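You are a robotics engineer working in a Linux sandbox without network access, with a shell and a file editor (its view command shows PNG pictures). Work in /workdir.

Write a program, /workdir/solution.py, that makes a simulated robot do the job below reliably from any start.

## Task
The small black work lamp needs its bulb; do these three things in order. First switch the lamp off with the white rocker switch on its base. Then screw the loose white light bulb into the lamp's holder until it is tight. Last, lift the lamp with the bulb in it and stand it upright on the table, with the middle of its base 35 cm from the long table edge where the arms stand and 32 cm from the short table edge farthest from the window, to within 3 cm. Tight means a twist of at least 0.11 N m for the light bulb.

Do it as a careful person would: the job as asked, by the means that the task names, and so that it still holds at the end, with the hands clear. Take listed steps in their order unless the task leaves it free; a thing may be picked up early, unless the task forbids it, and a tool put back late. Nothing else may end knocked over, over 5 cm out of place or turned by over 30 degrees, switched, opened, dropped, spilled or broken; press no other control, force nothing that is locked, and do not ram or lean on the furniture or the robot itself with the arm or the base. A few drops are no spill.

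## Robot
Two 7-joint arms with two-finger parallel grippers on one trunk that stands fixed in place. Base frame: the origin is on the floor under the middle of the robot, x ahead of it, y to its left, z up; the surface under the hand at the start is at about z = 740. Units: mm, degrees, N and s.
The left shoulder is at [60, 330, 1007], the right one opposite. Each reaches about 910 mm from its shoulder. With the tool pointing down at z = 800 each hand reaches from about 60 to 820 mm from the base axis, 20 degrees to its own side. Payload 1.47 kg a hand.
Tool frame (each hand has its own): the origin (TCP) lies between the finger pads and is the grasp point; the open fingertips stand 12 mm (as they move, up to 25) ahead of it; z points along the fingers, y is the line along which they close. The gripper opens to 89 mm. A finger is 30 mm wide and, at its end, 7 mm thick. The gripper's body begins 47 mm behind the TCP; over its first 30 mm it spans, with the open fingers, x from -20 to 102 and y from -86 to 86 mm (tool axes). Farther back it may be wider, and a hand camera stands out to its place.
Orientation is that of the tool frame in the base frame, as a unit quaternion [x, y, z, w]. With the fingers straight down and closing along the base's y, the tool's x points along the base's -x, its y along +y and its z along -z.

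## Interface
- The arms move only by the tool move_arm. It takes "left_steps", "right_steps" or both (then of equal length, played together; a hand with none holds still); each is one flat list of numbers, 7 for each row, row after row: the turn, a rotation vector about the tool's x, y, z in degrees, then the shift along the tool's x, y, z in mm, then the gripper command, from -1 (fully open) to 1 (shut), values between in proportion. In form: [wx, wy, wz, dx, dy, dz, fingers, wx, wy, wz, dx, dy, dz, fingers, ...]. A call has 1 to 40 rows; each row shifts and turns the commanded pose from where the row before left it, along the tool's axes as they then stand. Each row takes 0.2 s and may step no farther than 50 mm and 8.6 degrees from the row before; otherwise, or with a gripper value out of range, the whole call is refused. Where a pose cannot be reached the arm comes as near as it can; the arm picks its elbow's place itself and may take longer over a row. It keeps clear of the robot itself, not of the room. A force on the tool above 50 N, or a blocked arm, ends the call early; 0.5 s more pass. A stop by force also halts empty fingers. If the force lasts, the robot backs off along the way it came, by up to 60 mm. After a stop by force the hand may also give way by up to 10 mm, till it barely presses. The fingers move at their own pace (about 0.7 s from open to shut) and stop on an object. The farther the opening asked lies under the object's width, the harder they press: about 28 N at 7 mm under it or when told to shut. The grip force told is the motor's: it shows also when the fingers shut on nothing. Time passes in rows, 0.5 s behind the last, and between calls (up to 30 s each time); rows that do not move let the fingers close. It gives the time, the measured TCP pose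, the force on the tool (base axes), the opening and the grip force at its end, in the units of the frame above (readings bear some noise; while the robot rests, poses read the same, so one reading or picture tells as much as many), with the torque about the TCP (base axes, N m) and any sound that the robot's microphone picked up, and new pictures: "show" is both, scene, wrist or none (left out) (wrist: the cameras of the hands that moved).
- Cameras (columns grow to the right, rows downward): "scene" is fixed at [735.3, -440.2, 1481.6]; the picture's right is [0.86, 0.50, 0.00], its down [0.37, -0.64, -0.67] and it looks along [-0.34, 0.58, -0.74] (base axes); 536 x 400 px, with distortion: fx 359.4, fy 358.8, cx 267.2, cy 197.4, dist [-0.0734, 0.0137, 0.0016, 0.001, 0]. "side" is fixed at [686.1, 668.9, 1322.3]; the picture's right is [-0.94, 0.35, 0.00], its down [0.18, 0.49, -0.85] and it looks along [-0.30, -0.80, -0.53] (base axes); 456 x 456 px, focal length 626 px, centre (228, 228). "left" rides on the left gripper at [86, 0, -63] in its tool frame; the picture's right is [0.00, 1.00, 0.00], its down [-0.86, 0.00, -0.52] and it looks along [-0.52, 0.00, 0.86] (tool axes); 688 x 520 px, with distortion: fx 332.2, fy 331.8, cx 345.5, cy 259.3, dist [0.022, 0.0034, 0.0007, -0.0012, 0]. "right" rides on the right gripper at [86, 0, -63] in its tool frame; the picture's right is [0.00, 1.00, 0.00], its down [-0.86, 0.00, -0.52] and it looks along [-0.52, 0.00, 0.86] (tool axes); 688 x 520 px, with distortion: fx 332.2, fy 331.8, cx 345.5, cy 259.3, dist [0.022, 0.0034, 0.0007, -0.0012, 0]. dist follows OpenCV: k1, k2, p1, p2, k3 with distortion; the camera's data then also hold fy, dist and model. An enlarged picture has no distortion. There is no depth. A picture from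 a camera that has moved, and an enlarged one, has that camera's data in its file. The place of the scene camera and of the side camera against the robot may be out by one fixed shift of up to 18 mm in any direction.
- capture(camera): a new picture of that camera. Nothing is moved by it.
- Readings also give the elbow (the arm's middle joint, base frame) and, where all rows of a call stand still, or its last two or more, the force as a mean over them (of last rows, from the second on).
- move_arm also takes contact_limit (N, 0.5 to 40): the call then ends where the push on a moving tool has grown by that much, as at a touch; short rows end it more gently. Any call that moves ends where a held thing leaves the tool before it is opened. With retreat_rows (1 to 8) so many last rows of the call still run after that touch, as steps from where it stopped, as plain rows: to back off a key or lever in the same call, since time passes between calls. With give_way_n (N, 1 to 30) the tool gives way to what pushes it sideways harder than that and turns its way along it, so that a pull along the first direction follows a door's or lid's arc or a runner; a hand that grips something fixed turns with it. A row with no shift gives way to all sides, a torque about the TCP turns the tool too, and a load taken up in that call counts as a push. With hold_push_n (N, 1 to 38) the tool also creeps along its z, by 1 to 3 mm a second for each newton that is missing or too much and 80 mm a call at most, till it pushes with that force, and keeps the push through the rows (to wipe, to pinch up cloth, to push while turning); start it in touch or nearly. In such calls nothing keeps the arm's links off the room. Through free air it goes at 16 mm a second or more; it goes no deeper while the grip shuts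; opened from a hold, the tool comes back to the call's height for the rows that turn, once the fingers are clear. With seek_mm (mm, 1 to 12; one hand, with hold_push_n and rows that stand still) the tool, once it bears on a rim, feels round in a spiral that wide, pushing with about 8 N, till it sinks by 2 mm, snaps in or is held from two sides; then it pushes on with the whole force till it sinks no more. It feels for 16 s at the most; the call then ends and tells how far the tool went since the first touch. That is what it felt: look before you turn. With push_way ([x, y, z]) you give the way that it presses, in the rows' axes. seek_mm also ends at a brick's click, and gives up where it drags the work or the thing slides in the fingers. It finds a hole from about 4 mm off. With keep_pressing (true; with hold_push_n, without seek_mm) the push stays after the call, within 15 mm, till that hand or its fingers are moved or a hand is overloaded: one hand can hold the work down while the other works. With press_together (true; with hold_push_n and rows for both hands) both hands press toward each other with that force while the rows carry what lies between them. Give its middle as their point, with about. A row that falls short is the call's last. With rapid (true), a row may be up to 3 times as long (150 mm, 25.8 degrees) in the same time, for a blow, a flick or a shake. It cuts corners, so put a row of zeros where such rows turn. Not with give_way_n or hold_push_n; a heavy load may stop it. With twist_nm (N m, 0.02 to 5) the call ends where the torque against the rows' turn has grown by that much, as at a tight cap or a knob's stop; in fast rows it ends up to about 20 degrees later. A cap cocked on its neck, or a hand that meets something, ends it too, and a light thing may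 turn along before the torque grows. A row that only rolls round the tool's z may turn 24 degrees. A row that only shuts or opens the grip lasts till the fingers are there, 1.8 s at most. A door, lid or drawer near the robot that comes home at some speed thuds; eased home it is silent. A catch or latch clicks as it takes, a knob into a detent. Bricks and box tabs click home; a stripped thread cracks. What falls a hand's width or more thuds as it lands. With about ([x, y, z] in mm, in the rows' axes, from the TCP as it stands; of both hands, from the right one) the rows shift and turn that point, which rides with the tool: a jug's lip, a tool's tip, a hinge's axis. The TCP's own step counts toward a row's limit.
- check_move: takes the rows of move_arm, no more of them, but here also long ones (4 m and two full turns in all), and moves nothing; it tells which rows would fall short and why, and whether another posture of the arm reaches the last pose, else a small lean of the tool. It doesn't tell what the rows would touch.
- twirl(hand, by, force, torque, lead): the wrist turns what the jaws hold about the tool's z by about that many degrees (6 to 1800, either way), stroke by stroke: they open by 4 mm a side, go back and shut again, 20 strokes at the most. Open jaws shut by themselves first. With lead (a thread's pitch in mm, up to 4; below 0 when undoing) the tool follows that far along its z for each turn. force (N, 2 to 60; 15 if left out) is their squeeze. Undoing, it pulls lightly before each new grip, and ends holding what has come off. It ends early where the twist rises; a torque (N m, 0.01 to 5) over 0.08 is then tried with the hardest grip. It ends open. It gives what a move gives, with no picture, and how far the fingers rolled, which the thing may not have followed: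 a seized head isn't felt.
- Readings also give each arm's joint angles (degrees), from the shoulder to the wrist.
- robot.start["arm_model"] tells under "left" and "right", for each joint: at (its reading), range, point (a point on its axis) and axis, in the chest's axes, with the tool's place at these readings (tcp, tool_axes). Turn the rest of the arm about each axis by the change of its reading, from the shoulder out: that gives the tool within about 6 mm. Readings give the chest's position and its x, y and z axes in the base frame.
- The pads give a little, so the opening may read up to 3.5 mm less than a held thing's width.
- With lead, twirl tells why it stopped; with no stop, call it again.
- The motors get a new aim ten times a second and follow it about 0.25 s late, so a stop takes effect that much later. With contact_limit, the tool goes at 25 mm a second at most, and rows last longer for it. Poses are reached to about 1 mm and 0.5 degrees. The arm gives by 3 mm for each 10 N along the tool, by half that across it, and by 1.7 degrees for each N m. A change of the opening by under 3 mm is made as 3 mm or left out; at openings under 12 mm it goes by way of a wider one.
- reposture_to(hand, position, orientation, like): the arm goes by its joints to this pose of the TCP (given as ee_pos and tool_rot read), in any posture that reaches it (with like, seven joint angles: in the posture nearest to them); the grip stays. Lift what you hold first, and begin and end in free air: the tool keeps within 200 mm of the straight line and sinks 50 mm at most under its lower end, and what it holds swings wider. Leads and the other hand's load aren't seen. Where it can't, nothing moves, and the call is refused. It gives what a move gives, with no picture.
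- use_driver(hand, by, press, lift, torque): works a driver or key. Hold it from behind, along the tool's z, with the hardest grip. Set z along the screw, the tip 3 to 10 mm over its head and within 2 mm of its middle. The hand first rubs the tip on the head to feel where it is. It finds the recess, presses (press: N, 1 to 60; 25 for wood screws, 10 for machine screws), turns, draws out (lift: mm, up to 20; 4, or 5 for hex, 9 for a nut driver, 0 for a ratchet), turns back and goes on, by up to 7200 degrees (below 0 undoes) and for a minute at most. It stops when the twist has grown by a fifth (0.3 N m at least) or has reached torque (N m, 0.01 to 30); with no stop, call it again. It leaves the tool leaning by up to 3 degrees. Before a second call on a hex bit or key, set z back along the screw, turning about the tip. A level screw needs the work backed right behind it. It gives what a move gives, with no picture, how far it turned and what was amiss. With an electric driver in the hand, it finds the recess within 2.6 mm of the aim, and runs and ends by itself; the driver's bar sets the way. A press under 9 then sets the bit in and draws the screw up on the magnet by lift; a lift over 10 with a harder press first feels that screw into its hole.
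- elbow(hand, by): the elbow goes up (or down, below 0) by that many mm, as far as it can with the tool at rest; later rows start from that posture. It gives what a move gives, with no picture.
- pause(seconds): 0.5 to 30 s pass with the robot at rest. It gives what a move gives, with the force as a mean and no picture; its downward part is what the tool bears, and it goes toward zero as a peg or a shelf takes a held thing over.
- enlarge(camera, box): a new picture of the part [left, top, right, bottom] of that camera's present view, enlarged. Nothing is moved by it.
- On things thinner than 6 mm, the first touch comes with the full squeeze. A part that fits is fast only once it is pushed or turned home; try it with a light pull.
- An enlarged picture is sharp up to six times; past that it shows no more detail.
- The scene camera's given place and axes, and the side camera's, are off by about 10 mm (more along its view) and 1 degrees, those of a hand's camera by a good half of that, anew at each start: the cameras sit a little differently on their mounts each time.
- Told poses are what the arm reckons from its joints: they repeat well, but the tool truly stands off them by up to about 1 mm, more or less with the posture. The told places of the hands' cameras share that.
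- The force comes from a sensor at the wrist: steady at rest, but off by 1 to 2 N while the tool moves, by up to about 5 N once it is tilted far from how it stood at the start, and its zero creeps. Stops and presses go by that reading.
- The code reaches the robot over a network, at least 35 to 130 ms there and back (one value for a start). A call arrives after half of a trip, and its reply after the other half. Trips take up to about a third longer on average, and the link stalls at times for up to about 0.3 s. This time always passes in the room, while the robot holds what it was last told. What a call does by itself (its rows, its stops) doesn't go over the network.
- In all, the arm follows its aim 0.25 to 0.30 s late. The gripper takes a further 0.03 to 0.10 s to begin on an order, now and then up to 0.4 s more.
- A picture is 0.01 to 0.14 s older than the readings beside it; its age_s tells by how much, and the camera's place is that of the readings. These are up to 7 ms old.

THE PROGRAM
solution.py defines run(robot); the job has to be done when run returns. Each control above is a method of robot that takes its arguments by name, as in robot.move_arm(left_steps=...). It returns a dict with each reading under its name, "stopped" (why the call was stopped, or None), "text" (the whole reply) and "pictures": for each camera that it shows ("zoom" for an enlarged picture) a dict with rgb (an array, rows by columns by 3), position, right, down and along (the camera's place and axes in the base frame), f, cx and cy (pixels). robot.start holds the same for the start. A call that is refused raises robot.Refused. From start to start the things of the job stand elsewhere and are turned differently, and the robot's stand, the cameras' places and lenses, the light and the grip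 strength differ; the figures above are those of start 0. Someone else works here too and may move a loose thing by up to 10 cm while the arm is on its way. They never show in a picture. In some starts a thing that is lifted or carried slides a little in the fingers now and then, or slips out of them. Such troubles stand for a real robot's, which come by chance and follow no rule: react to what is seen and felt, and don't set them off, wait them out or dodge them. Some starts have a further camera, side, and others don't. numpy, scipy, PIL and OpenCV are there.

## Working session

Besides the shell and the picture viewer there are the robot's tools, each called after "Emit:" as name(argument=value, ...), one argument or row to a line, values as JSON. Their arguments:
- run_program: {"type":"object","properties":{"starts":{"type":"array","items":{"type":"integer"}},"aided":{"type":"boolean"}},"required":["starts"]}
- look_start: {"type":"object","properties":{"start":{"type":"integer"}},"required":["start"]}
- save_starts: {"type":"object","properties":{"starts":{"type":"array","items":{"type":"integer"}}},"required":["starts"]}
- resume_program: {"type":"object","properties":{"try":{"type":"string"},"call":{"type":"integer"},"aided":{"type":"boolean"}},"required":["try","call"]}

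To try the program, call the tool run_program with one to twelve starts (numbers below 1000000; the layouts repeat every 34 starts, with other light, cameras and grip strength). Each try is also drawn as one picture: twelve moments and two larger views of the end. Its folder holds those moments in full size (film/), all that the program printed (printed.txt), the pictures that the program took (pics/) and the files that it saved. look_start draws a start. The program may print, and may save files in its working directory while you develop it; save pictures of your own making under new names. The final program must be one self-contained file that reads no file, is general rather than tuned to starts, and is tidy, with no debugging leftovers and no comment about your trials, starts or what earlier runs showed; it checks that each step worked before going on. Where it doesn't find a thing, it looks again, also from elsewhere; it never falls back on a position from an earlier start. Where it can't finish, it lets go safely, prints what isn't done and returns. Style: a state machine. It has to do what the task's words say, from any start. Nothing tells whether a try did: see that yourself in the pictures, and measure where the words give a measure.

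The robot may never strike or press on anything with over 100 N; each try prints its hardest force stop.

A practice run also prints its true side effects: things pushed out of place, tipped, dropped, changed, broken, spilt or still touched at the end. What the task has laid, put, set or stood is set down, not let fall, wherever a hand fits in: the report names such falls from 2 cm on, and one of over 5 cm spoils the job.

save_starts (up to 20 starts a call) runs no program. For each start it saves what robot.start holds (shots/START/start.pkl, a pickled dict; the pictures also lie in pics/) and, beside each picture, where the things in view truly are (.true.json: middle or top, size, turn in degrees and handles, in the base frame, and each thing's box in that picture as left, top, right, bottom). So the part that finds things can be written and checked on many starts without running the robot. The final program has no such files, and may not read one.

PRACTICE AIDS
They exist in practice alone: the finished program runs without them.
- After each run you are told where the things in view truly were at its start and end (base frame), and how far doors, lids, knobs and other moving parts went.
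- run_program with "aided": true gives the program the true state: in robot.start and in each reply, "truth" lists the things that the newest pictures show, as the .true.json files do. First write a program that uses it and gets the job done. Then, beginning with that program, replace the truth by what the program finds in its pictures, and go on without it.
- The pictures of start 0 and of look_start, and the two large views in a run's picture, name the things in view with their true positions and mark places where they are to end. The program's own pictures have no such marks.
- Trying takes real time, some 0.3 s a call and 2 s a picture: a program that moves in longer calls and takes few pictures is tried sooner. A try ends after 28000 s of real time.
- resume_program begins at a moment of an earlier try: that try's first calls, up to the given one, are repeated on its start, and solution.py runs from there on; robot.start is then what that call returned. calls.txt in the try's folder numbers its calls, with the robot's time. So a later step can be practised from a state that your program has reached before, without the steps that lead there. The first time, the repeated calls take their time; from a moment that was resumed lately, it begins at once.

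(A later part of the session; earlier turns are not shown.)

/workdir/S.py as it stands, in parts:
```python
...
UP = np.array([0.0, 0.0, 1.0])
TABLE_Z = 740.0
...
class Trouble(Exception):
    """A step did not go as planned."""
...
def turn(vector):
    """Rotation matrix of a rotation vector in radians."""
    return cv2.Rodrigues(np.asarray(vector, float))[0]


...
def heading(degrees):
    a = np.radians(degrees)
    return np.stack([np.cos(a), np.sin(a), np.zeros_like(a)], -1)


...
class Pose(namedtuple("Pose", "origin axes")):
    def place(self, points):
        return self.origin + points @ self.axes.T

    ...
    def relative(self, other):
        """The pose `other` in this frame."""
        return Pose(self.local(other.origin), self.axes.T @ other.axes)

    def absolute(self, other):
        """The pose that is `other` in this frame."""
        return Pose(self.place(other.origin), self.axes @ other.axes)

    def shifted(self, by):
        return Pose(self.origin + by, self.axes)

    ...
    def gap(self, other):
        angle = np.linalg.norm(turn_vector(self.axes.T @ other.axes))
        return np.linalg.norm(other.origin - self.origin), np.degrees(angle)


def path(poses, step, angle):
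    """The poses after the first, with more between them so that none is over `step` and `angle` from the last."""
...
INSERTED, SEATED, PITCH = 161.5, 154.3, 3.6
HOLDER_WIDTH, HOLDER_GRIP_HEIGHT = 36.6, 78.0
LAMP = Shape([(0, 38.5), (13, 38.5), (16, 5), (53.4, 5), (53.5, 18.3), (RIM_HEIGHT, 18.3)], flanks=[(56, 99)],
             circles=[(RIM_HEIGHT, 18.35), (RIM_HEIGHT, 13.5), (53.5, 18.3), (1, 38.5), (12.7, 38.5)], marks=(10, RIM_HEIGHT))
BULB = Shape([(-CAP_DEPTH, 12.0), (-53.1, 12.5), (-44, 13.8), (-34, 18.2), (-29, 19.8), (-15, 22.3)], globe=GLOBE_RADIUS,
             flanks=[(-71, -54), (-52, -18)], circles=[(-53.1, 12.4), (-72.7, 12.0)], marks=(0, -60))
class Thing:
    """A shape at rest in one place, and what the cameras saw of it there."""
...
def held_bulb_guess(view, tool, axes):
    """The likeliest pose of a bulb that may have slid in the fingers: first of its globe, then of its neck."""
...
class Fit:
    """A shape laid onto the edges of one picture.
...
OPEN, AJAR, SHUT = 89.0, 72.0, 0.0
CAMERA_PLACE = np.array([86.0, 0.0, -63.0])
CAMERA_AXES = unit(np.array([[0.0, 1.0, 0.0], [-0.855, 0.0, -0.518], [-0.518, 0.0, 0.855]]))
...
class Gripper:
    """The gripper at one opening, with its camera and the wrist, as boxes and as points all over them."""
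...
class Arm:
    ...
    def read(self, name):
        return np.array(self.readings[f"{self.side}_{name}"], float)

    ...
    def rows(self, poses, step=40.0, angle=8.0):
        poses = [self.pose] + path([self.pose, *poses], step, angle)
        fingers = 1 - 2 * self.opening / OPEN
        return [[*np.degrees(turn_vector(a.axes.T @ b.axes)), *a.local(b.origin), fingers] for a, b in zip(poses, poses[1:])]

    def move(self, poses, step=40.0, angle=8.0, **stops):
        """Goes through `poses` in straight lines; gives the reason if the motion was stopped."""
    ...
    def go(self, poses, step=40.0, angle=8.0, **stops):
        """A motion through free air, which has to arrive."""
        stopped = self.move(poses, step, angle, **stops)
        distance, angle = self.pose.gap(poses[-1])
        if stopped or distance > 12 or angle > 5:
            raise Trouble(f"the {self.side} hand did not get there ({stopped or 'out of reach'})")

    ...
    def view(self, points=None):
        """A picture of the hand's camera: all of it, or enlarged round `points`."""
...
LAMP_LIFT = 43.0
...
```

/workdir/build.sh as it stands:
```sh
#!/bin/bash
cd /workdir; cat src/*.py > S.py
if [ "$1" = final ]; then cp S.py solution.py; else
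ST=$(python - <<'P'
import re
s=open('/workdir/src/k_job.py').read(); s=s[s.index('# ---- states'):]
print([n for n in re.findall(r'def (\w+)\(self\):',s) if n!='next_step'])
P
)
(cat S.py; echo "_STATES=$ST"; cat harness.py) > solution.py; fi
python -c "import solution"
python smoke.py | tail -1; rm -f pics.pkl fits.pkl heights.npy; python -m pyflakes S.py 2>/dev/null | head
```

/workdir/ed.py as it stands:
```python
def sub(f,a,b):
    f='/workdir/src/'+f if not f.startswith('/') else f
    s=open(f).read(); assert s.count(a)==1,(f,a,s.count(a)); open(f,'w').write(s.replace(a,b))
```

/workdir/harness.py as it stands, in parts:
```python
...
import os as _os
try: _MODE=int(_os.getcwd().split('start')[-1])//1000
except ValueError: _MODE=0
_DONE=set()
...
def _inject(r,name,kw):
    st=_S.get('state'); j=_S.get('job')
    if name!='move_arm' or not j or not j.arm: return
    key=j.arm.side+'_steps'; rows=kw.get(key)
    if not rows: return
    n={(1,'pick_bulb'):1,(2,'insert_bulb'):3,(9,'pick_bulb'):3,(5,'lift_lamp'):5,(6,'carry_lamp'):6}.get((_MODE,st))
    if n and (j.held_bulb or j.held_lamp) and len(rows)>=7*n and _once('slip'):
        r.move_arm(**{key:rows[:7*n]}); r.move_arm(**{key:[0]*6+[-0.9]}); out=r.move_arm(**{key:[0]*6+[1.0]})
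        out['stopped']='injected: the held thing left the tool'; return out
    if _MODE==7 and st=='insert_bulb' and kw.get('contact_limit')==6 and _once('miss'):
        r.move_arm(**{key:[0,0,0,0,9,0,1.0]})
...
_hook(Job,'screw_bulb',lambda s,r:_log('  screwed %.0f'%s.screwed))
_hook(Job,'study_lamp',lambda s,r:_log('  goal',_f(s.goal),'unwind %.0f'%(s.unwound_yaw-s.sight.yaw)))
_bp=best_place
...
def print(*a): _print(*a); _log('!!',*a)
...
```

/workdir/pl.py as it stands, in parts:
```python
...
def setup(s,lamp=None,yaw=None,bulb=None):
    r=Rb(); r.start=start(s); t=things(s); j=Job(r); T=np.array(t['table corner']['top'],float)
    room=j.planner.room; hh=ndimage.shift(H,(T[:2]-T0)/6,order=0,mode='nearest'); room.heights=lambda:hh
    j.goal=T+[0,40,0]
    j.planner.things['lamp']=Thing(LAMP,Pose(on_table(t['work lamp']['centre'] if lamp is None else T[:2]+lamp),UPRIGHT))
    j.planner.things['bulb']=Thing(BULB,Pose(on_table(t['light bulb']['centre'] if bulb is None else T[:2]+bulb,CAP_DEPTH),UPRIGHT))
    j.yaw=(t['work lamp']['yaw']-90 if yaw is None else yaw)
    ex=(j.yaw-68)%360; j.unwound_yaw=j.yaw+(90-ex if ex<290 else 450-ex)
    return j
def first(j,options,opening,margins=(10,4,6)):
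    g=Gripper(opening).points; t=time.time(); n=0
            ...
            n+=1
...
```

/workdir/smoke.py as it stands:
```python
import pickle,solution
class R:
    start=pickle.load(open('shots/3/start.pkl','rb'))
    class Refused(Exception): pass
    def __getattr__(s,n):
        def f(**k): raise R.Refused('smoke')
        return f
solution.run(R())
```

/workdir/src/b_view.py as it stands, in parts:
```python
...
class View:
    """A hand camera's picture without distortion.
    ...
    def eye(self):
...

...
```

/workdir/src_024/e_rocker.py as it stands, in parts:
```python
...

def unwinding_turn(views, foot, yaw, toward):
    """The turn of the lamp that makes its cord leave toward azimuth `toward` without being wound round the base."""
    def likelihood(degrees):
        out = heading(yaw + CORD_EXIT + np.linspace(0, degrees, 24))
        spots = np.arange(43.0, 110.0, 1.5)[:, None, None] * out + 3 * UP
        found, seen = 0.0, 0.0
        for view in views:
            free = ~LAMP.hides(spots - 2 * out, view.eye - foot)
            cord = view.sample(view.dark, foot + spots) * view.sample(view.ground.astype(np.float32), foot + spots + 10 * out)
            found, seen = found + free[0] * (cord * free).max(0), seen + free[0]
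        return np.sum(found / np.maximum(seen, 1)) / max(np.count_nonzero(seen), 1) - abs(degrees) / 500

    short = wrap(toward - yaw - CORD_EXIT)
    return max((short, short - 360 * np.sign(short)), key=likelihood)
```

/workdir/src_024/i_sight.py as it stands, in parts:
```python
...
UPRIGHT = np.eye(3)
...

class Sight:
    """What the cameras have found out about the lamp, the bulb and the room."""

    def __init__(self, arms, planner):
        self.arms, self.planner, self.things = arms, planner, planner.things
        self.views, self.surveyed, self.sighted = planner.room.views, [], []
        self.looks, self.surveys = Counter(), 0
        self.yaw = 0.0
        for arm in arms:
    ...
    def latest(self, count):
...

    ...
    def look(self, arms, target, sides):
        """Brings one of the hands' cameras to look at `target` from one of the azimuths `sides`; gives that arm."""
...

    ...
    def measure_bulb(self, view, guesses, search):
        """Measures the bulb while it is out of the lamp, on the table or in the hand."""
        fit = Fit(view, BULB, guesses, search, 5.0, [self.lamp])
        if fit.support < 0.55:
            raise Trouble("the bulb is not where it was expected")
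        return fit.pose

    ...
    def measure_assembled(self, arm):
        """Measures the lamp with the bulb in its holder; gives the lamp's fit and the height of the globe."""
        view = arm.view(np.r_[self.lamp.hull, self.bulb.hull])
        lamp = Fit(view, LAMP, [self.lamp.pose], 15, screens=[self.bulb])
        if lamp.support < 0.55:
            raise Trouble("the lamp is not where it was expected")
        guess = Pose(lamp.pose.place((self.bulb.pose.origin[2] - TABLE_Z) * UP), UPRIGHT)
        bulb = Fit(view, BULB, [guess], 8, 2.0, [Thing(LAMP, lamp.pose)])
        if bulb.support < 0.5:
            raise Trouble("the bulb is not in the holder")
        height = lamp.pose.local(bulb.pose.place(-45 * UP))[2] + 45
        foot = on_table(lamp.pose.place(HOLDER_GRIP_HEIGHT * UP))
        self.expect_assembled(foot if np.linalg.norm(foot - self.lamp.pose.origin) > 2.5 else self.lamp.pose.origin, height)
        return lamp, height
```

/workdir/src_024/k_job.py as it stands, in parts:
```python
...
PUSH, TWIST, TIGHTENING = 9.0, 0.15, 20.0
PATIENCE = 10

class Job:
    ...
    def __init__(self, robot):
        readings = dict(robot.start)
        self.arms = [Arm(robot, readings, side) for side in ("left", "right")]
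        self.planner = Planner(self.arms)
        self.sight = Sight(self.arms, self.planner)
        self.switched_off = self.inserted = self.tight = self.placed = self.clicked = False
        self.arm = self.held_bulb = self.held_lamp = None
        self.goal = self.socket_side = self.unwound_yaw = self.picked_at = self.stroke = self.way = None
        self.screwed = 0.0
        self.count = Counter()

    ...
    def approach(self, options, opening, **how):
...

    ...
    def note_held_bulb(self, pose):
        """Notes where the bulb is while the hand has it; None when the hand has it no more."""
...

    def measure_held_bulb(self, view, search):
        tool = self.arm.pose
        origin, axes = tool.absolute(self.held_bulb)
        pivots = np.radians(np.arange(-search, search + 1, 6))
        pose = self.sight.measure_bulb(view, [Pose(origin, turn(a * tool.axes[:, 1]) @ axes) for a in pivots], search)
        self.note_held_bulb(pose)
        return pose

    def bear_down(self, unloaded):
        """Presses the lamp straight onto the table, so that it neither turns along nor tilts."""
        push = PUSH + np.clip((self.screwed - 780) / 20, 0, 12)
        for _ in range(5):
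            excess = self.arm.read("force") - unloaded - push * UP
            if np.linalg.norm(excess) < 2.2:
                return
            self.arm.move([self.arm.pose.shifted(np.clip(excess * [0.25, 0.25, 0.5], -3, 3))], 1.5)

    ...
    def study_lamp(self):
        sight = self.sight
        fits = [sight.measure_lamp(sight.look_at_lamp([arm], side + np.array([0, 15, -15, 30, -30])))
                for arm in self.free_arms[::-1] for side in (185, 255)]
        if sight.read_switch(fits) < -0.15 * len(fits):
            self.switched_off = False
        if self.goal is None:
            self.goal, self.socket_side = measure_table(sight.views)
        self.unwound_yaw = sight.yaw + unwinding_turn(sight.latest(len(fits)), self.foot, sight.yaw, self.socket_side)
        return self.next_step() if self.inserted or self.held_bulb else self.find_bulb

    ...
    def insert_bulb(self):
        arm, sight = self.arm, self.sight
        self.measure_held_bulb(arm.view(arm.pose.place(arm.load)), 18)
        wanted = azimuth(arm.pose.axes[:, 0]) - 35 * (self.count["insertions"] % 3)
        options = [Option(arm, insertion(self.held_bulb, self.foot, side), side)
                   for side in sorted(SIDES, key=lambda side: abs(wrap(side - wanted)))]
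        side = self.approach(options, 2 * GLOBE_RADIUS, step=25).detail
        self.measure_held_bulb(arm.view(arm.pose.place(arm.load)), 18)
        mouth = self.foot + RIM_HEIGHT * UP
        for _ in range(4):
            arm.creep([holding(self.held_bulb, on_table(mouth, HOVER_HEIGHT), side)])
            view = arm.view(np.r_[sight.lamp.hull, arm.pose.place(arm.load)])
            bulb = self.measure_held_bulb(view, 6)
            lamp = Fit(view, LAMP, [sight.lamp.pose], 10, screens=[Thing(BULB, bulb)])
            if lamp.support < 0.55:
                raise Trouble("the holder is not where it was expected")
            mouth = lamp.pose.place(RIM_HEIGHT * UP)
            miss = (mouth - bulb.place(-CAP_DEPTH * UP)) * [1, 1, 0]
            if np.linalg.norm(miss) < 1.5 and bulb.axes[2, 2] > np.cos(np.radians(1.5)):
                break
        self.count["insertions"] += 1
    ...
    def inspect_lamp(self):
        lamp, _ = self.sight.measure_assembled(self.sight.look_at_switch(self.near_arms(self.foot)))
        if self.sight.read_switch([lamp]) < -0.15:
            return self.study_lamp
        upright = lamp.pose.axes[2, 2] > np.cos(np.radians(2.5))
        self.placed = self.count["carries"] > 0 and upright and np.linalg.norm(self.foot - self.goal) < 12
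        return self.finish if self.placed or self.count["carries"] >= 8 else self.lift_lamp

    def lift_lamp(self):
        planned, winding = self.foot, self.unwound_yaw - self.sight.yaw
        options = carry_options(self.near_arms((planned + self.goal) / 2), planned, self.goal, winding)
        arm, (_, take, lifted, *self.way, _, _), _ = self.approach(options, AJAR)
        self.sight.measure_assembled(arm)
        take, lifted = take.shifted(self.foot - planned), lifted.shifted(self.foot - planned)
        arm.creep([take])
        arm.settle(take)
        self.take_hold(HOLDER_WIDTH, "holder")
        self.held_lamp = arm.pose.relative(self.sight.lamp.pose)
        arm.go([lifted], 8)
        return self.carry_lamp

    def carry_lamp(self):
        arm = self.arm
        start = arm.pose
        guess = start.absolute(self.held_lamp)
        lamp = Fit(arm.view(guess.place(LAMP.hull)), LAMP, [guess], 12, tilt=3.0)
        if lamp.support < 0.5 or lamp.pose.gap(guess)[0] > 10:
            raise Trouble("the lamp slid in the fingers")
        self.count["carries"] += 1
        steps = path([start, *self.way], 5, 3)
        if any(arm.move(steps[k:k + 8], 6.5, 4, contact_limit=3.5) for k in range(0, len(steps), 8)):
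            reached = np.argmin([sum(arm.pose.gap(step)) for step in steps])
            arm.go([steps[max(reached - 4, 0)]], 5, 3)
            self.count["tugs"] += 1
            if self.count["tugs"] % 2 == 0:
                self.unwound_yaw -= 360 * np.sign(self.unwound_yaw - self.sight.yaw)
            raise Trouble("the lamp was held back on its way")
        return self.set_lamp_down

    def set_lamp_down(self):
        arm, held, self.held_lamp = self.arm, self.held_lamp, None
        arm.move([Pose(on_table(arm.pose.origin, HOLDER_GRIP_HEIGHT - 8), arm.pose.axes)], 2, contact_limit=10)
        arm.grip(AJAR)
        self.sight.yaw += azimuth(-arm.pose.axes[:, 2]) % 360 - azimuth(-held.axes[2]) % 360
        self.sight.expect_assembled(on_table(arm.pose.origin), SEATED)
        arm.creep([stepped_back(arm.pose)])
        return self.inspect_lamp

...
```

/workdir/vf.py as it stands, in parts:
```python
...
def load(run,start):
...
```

```bash
cd /workdir && python - <<'P'
from ed import sub
sub('k_job.py','''    def measure_held_bulb(self, view, search):
        tool = self.arm.pose
        origin, axes = tool.absolute(self.held_bulb)
        pivots = np.radians(np.arange(-search, search + 1, 6))
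        pose = self.sight.measure_bulb(view, [Pose(origin, turn(a * tool.axes[:, 1]) @ axes) for a in pivots], search)
        self.note_held_bulb(pose)
        return pose
''','''    def measure_held_bulb(self, view):
        last = self.arm.pose.absolute(self.held_bulb)
        pose = self.sight.measure_bulb(view, [last, held_bulb_guess(view, self.arm.pose, last.axes)], 2)
        self.note_held_bulb(pose)
        return pose
''')
s=open('src/k_job.py').read()
s=s.replace("self.measure_held_bulb(arm.view(arm.pose.place(arm.load)), 18)","self.measure_held_bulb(arm.view(arm.pose.place(1.3 * arm.load)))").replace("self.measure_held_bulb(view, 6)","self.measure_held_bulb(view)")
a=s.index("    def carry_lamp(self):"); b=s.index("    def set_lamp_down(self):")
s=s[:a]+'''    def carry_lamp(self):
        """Carries the lamp a short way on, and looks whether it has slid; a stop without a slide is a tug of the cord."""
        arm = self.arm
        start, stretch, self.way = arm.pose, self.way[:8], self.way[8:]
        stopped = arm.move(stretch, 6.5, 4, contact_limit=3.5)
        if self.measure_held_lamp() < 2 and stopped:
            arm.go(path([arm.pose, start], 5, 3)[:4], 6.5, 4)
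            self.count["tugs"] += 1
            if self.count["tugs"] % 2 == 0:
                self.unwound_yaws.reverse()
            raise Trouble("the lamp was held back on its way")
        return self.carry_lamp if self.way and arm.pose.gap(stretch[-1])[0] < 45 else self.set_lamp_down

'''+s[b:]
open('src/k_job.py','w').write(s)
sub('k_job.py','''    def bear_down(self''','''    def measure_held_lamp(self):
        """Notes how the lamp hangs in the fingers, and gives how far it has sunk since the last look."""
        last = self.arm.pose.absolute(self.held_lamp)
        lamp = fit_lamp(self.arm.view(last.place(LAMP.hull)), last, 12)
        if lamp.support < 0.55 or lamp.pose.origin[2] < TABLE_Z + LAMP_LIFT - 15:
            raise Trouble("the lamp slid in the fingers")
        self.held_lamp = self.arm.pose.relative(lamp.pose)
        return last.origin[2] - lamp.pose.origin[2]

    def bear_down(self''')
sub('k_job.py','''        arm, (_, take, lifted, *self.way, _, _), _ = self.approach(options, AJAR)''','''        arm, (_, take, lifted, *way, _, _), _ = self.approach(options, AJAR)''')
sub('k_job.py','''        arm.go([lifted], 8)
        return self.carry_lamp
''','''        arm.go([lifted], 8)
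        self.count["carries"] += 1
        self.measure_held_lamp()
        self.way = path([arm.pose, *way], 5, 3)
        return self.carry_lamp
''')
sub('k_job.py','self.count["carries"] >= 8','self.count["carries"] >= PATIENCE')
sub('k_job.py','PATIENCE = 10','PATIENCE = 12')
sub('k_job.py','planned, winding = self.foot, self.unwound_yaw - self.sight.yaw','planned, winding = self.foot, self.unwound_yaws[0] - self.sight.yaw')
sub('k_job.py','self.unwound_yaw = self.picked_at','self.unwound_yaws = self.picked_at')
sub('k_job.py','''        self.unwound_yaw = sight.yaw + unwinding_turn(sight.latest(len(fits)), self.foot, sight.yaw, self.socket_side)
''','''        turns = unwinding_turns(sight.latest(len(fits)), self.foot, sight.yaw, self.socket_side)
        self.unwound_yaws = [sight.yaw + degrees for degrees in turns]
''')
sub('e_rocker.py','''def unwinding_turn(views, foot, yaw, toward):
    """The turn of the lamp that makes its cord leave toward azimuth `toward` without being wound round the base."""''','''def unwinding_turns(views, foot, yaw, toward):
    """Turns of the lamp that may make its cord leave toward azimuth `toward`, not wound round the base; likeliest first."""''')
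sub('e_rocker.py','''    return max((short, short - 360 * np.sign(short)), key=likelihood)
''','''    best, other = sorted((short, short - 360 * np.sign(short)), key=likelihood, reverse=True)
    return [best, other] if abs(other) < 250 else [best]
''')
sub('i_sight.py','''        fit = Fit(view, BULB, guesses, search, 5.0, [self.lamp])
''','''        fit = max((Fit(view, BULB, [guess], search, 5.0, [self.lamp]) for guess in guesses), key=lambda fit: fit.support)
''')
sub('i_sight.py','''class Sight:''','''def fit_lamp(view, guess, search, screens=()):
    """The lamp's fit near `guess`; where that is poor, the lamp is also sought leaning to any side."""
    fits = [Fit(view, LAMP, [guess], search, 2.0, screens)]
    if fits[0].support < 0.6:
        holder = guess.place(HOLDER_GRIP_HEIGHT * UP)
        tilts = [turn(np.radians(7) * axis) @ guess.axes for axis in heading(np.arange(0, 360, 45.0))]
        fits.append(Fit(view, LAMP, [Pose(holder - HOLDER_GRIP_HEIGHT * axes[:, 2], axes) for axes in tilts], search, 3.0, screens))
    return max(fits, key=lambda fit: fit.support)


class Sight:''')
sub('i_sight.py','lamp = Fit(view, LAMP, [self.lamp.pose], 15, screens=[self.bulb])','lamp = fit_lamp(view, self.lamp.pose, 15, [self.bulb])')
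sub('i_sight.py','* UP), UPRIGHT)\n        bulb = Fit','* UP), lamp.pose.axes)\n        bulb = Fit')
s=open('harness.py').read()
s=s.replace("'unwind %.0f'%(s.unwound_yaw-s.sight.yaw)","'unwind %.0f'%(s.unwound_yaws[0]-s.sight.yaw)")
s=s.replace("r.move_arm(**{key:rows[:7*n]}); r.move","r.move_arm(**{key:rows[:7*n]}); a=np.radians(_START*47.0); _MODE in(1,2,9) and r.move_arm(**{key:[8*np.cos(a),8*np.sin(a),0,0,0,0,1.0]*4}); r.move")
s=s.replace("try: _MODE=int(_os.getcwd().split('start')[-1])//1000\nexcept ValueError: _MODE=0","try: _START=int(_os.getcwd().split('start')[-1])\nexcept ValueError: _START=0\n_MODE=_START//1000")
open('harness.py','w').write(s)
s=open('pl.py').read().replace("j.unwound_yaw=","j.unwound_yaw=")
P
./build.sh
cat > rf.py <<'P'
# offline: refit stored lamp/bulb fits from perturbed guesses with the present Fit
import sys,glob,pickle,time; from S import *; from vf import load,sheet,draw
rng=np.random.default_rng(1); ims=[]; from collections import defaultdict
R=defaultdict(list)
for d in sorted(sum([glob.glob('runs/'+g) for g in sys.argv[1:]],[])):
    P=load(d[5:8],d.split('start')[1]); F=pickle.load(open(d+'/fits.pkl','rb')); n=Counter()
    for k,f in enumerate(F):
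        p=P[f['pic']]; key=f['state'][:6]+f['shape']; n[key]+=1
        if f['sup']<0.55 or n[key]>2 or key=='insertB': continue
        w={'carry_':36,'insert':53,'press_':0,'study_':89,'check_':89,'inspec':89,'find_b':89}.get(key[:6],72)
        ax=np.array([p['right'],p['down'],p['along']]).T@CAMERA_AXES; tool=Pose(np.array(p['position'])-ax@CAMERA_PLACE,ax)
        v=View(p,np.zeros(6),Thing(Gripper(w),tool)); v.camera=lambda m=None,c=f['cam']:c
        pose=Pose(f['cam'][0]+f['rel'][0]@f['cam'][1],f['cam'][1].T@f['rel'][1])
        L=f['shape']=='L'; s=15 if L else 8
        g=Pose(pose.origin+np.r_[rng.uniform(-0.65*s,0.65*s,2),rng.uniform(-2,2)],np.eye(3))
        other=[Thing(BULB if L else LAMP,Pose(*h['pose'])) for h in F if h['pic']==f['pic'] and h['shape']!=f['shape']]
        if key=='carry_L': other=[]
        fit=Fit(v,LAMP if L else BULB,[g],s,2.0,other); dd=np.linalg.norm(fit.pose.origin-pose.origin)
        R[key].append((dd,fit.support-f['sup']))
        if dd>2.5: print(d,key,f['pic'],'%.1f %.2f %.2f'%(dd,f['sup'],fit.support))
for k,r in R.items(): r=np.array(r); print(k,len(r),np.median(r,0).round(2),r[:,0].max().round(1))
P
time python rf.py '022_*' '024_start[3567]*'
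```

```text
Not done: switching the lamp off, screwing the bulb in, standing the lamp at its place.
runs/024_start6006 carry_L 40 5.6 0.83 0.63
study_L 24 [ 0.07 -0.  ] 0.3
find_bB 13 [ 0.36 -0.03] 1.6
press_L 12 [ 0.11 -0.  ] 0.3
check_L 12 [ 0.06 -0.02] 0.2
pick_bB 12 [ 0.09 -0.02] 1.0
insertL 24 [0.11 0.  ] 1.1
grip_bL 24 [ 0.15 -0.01] 2.3
grip_bB 24 [ 0.07 -0.01] 0.5
screw_L 12 [ 0.23 -0.01] 1.7
screw_B 12 [ 0.04 -0.01] 0.1
inspecL 24 [ 0.14 -0.01] 1.6
inspecB 24 [ 0.12 -0.01] 0.4
lift_lL 15 [ 0.09 -0.01] 0.3
lift_lB 15 [0.07 0.  ] 1.7
carry_L 13 [ 0.09 -0.  ] 5.6
real	2m55.986s
user	2m54.586s
sys	0m0.308s
```

```bash
cd /workdir && python - <<'P'
from ed import sub
sub('k_job.py','self.way and arm.pose.gap(stretch[-1])[0] < 45 else','self.way else')
sub('k_job.py','''        lamp = fit_lamp(self.arm.view(last.place(LAMP.hull)), last, 12)
''','''        lamp = fit_lamp(self.arm.view(last.place(LAMP.hull)), last, 12, [Thing(BULB, last.shifted(SEATED * last.axes[:, 2]))])
''')
P
./build.sh; python -c "print([(s,s%34,s*47%360) for s in (1023,1101,1202,2009,2108,9003,4005,6006)])"
```

```text
Not done: switching the lamp off, screwing the bulb in, standing the lamp at its place.
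[(1023, 3, 201), (1101, 13, 267), (1202, 12, 334), (2009, 3, 103), (2108, 0, 76), (9003, 27, 141), (4005, 27, 315), (6006, 22, 42)]
```

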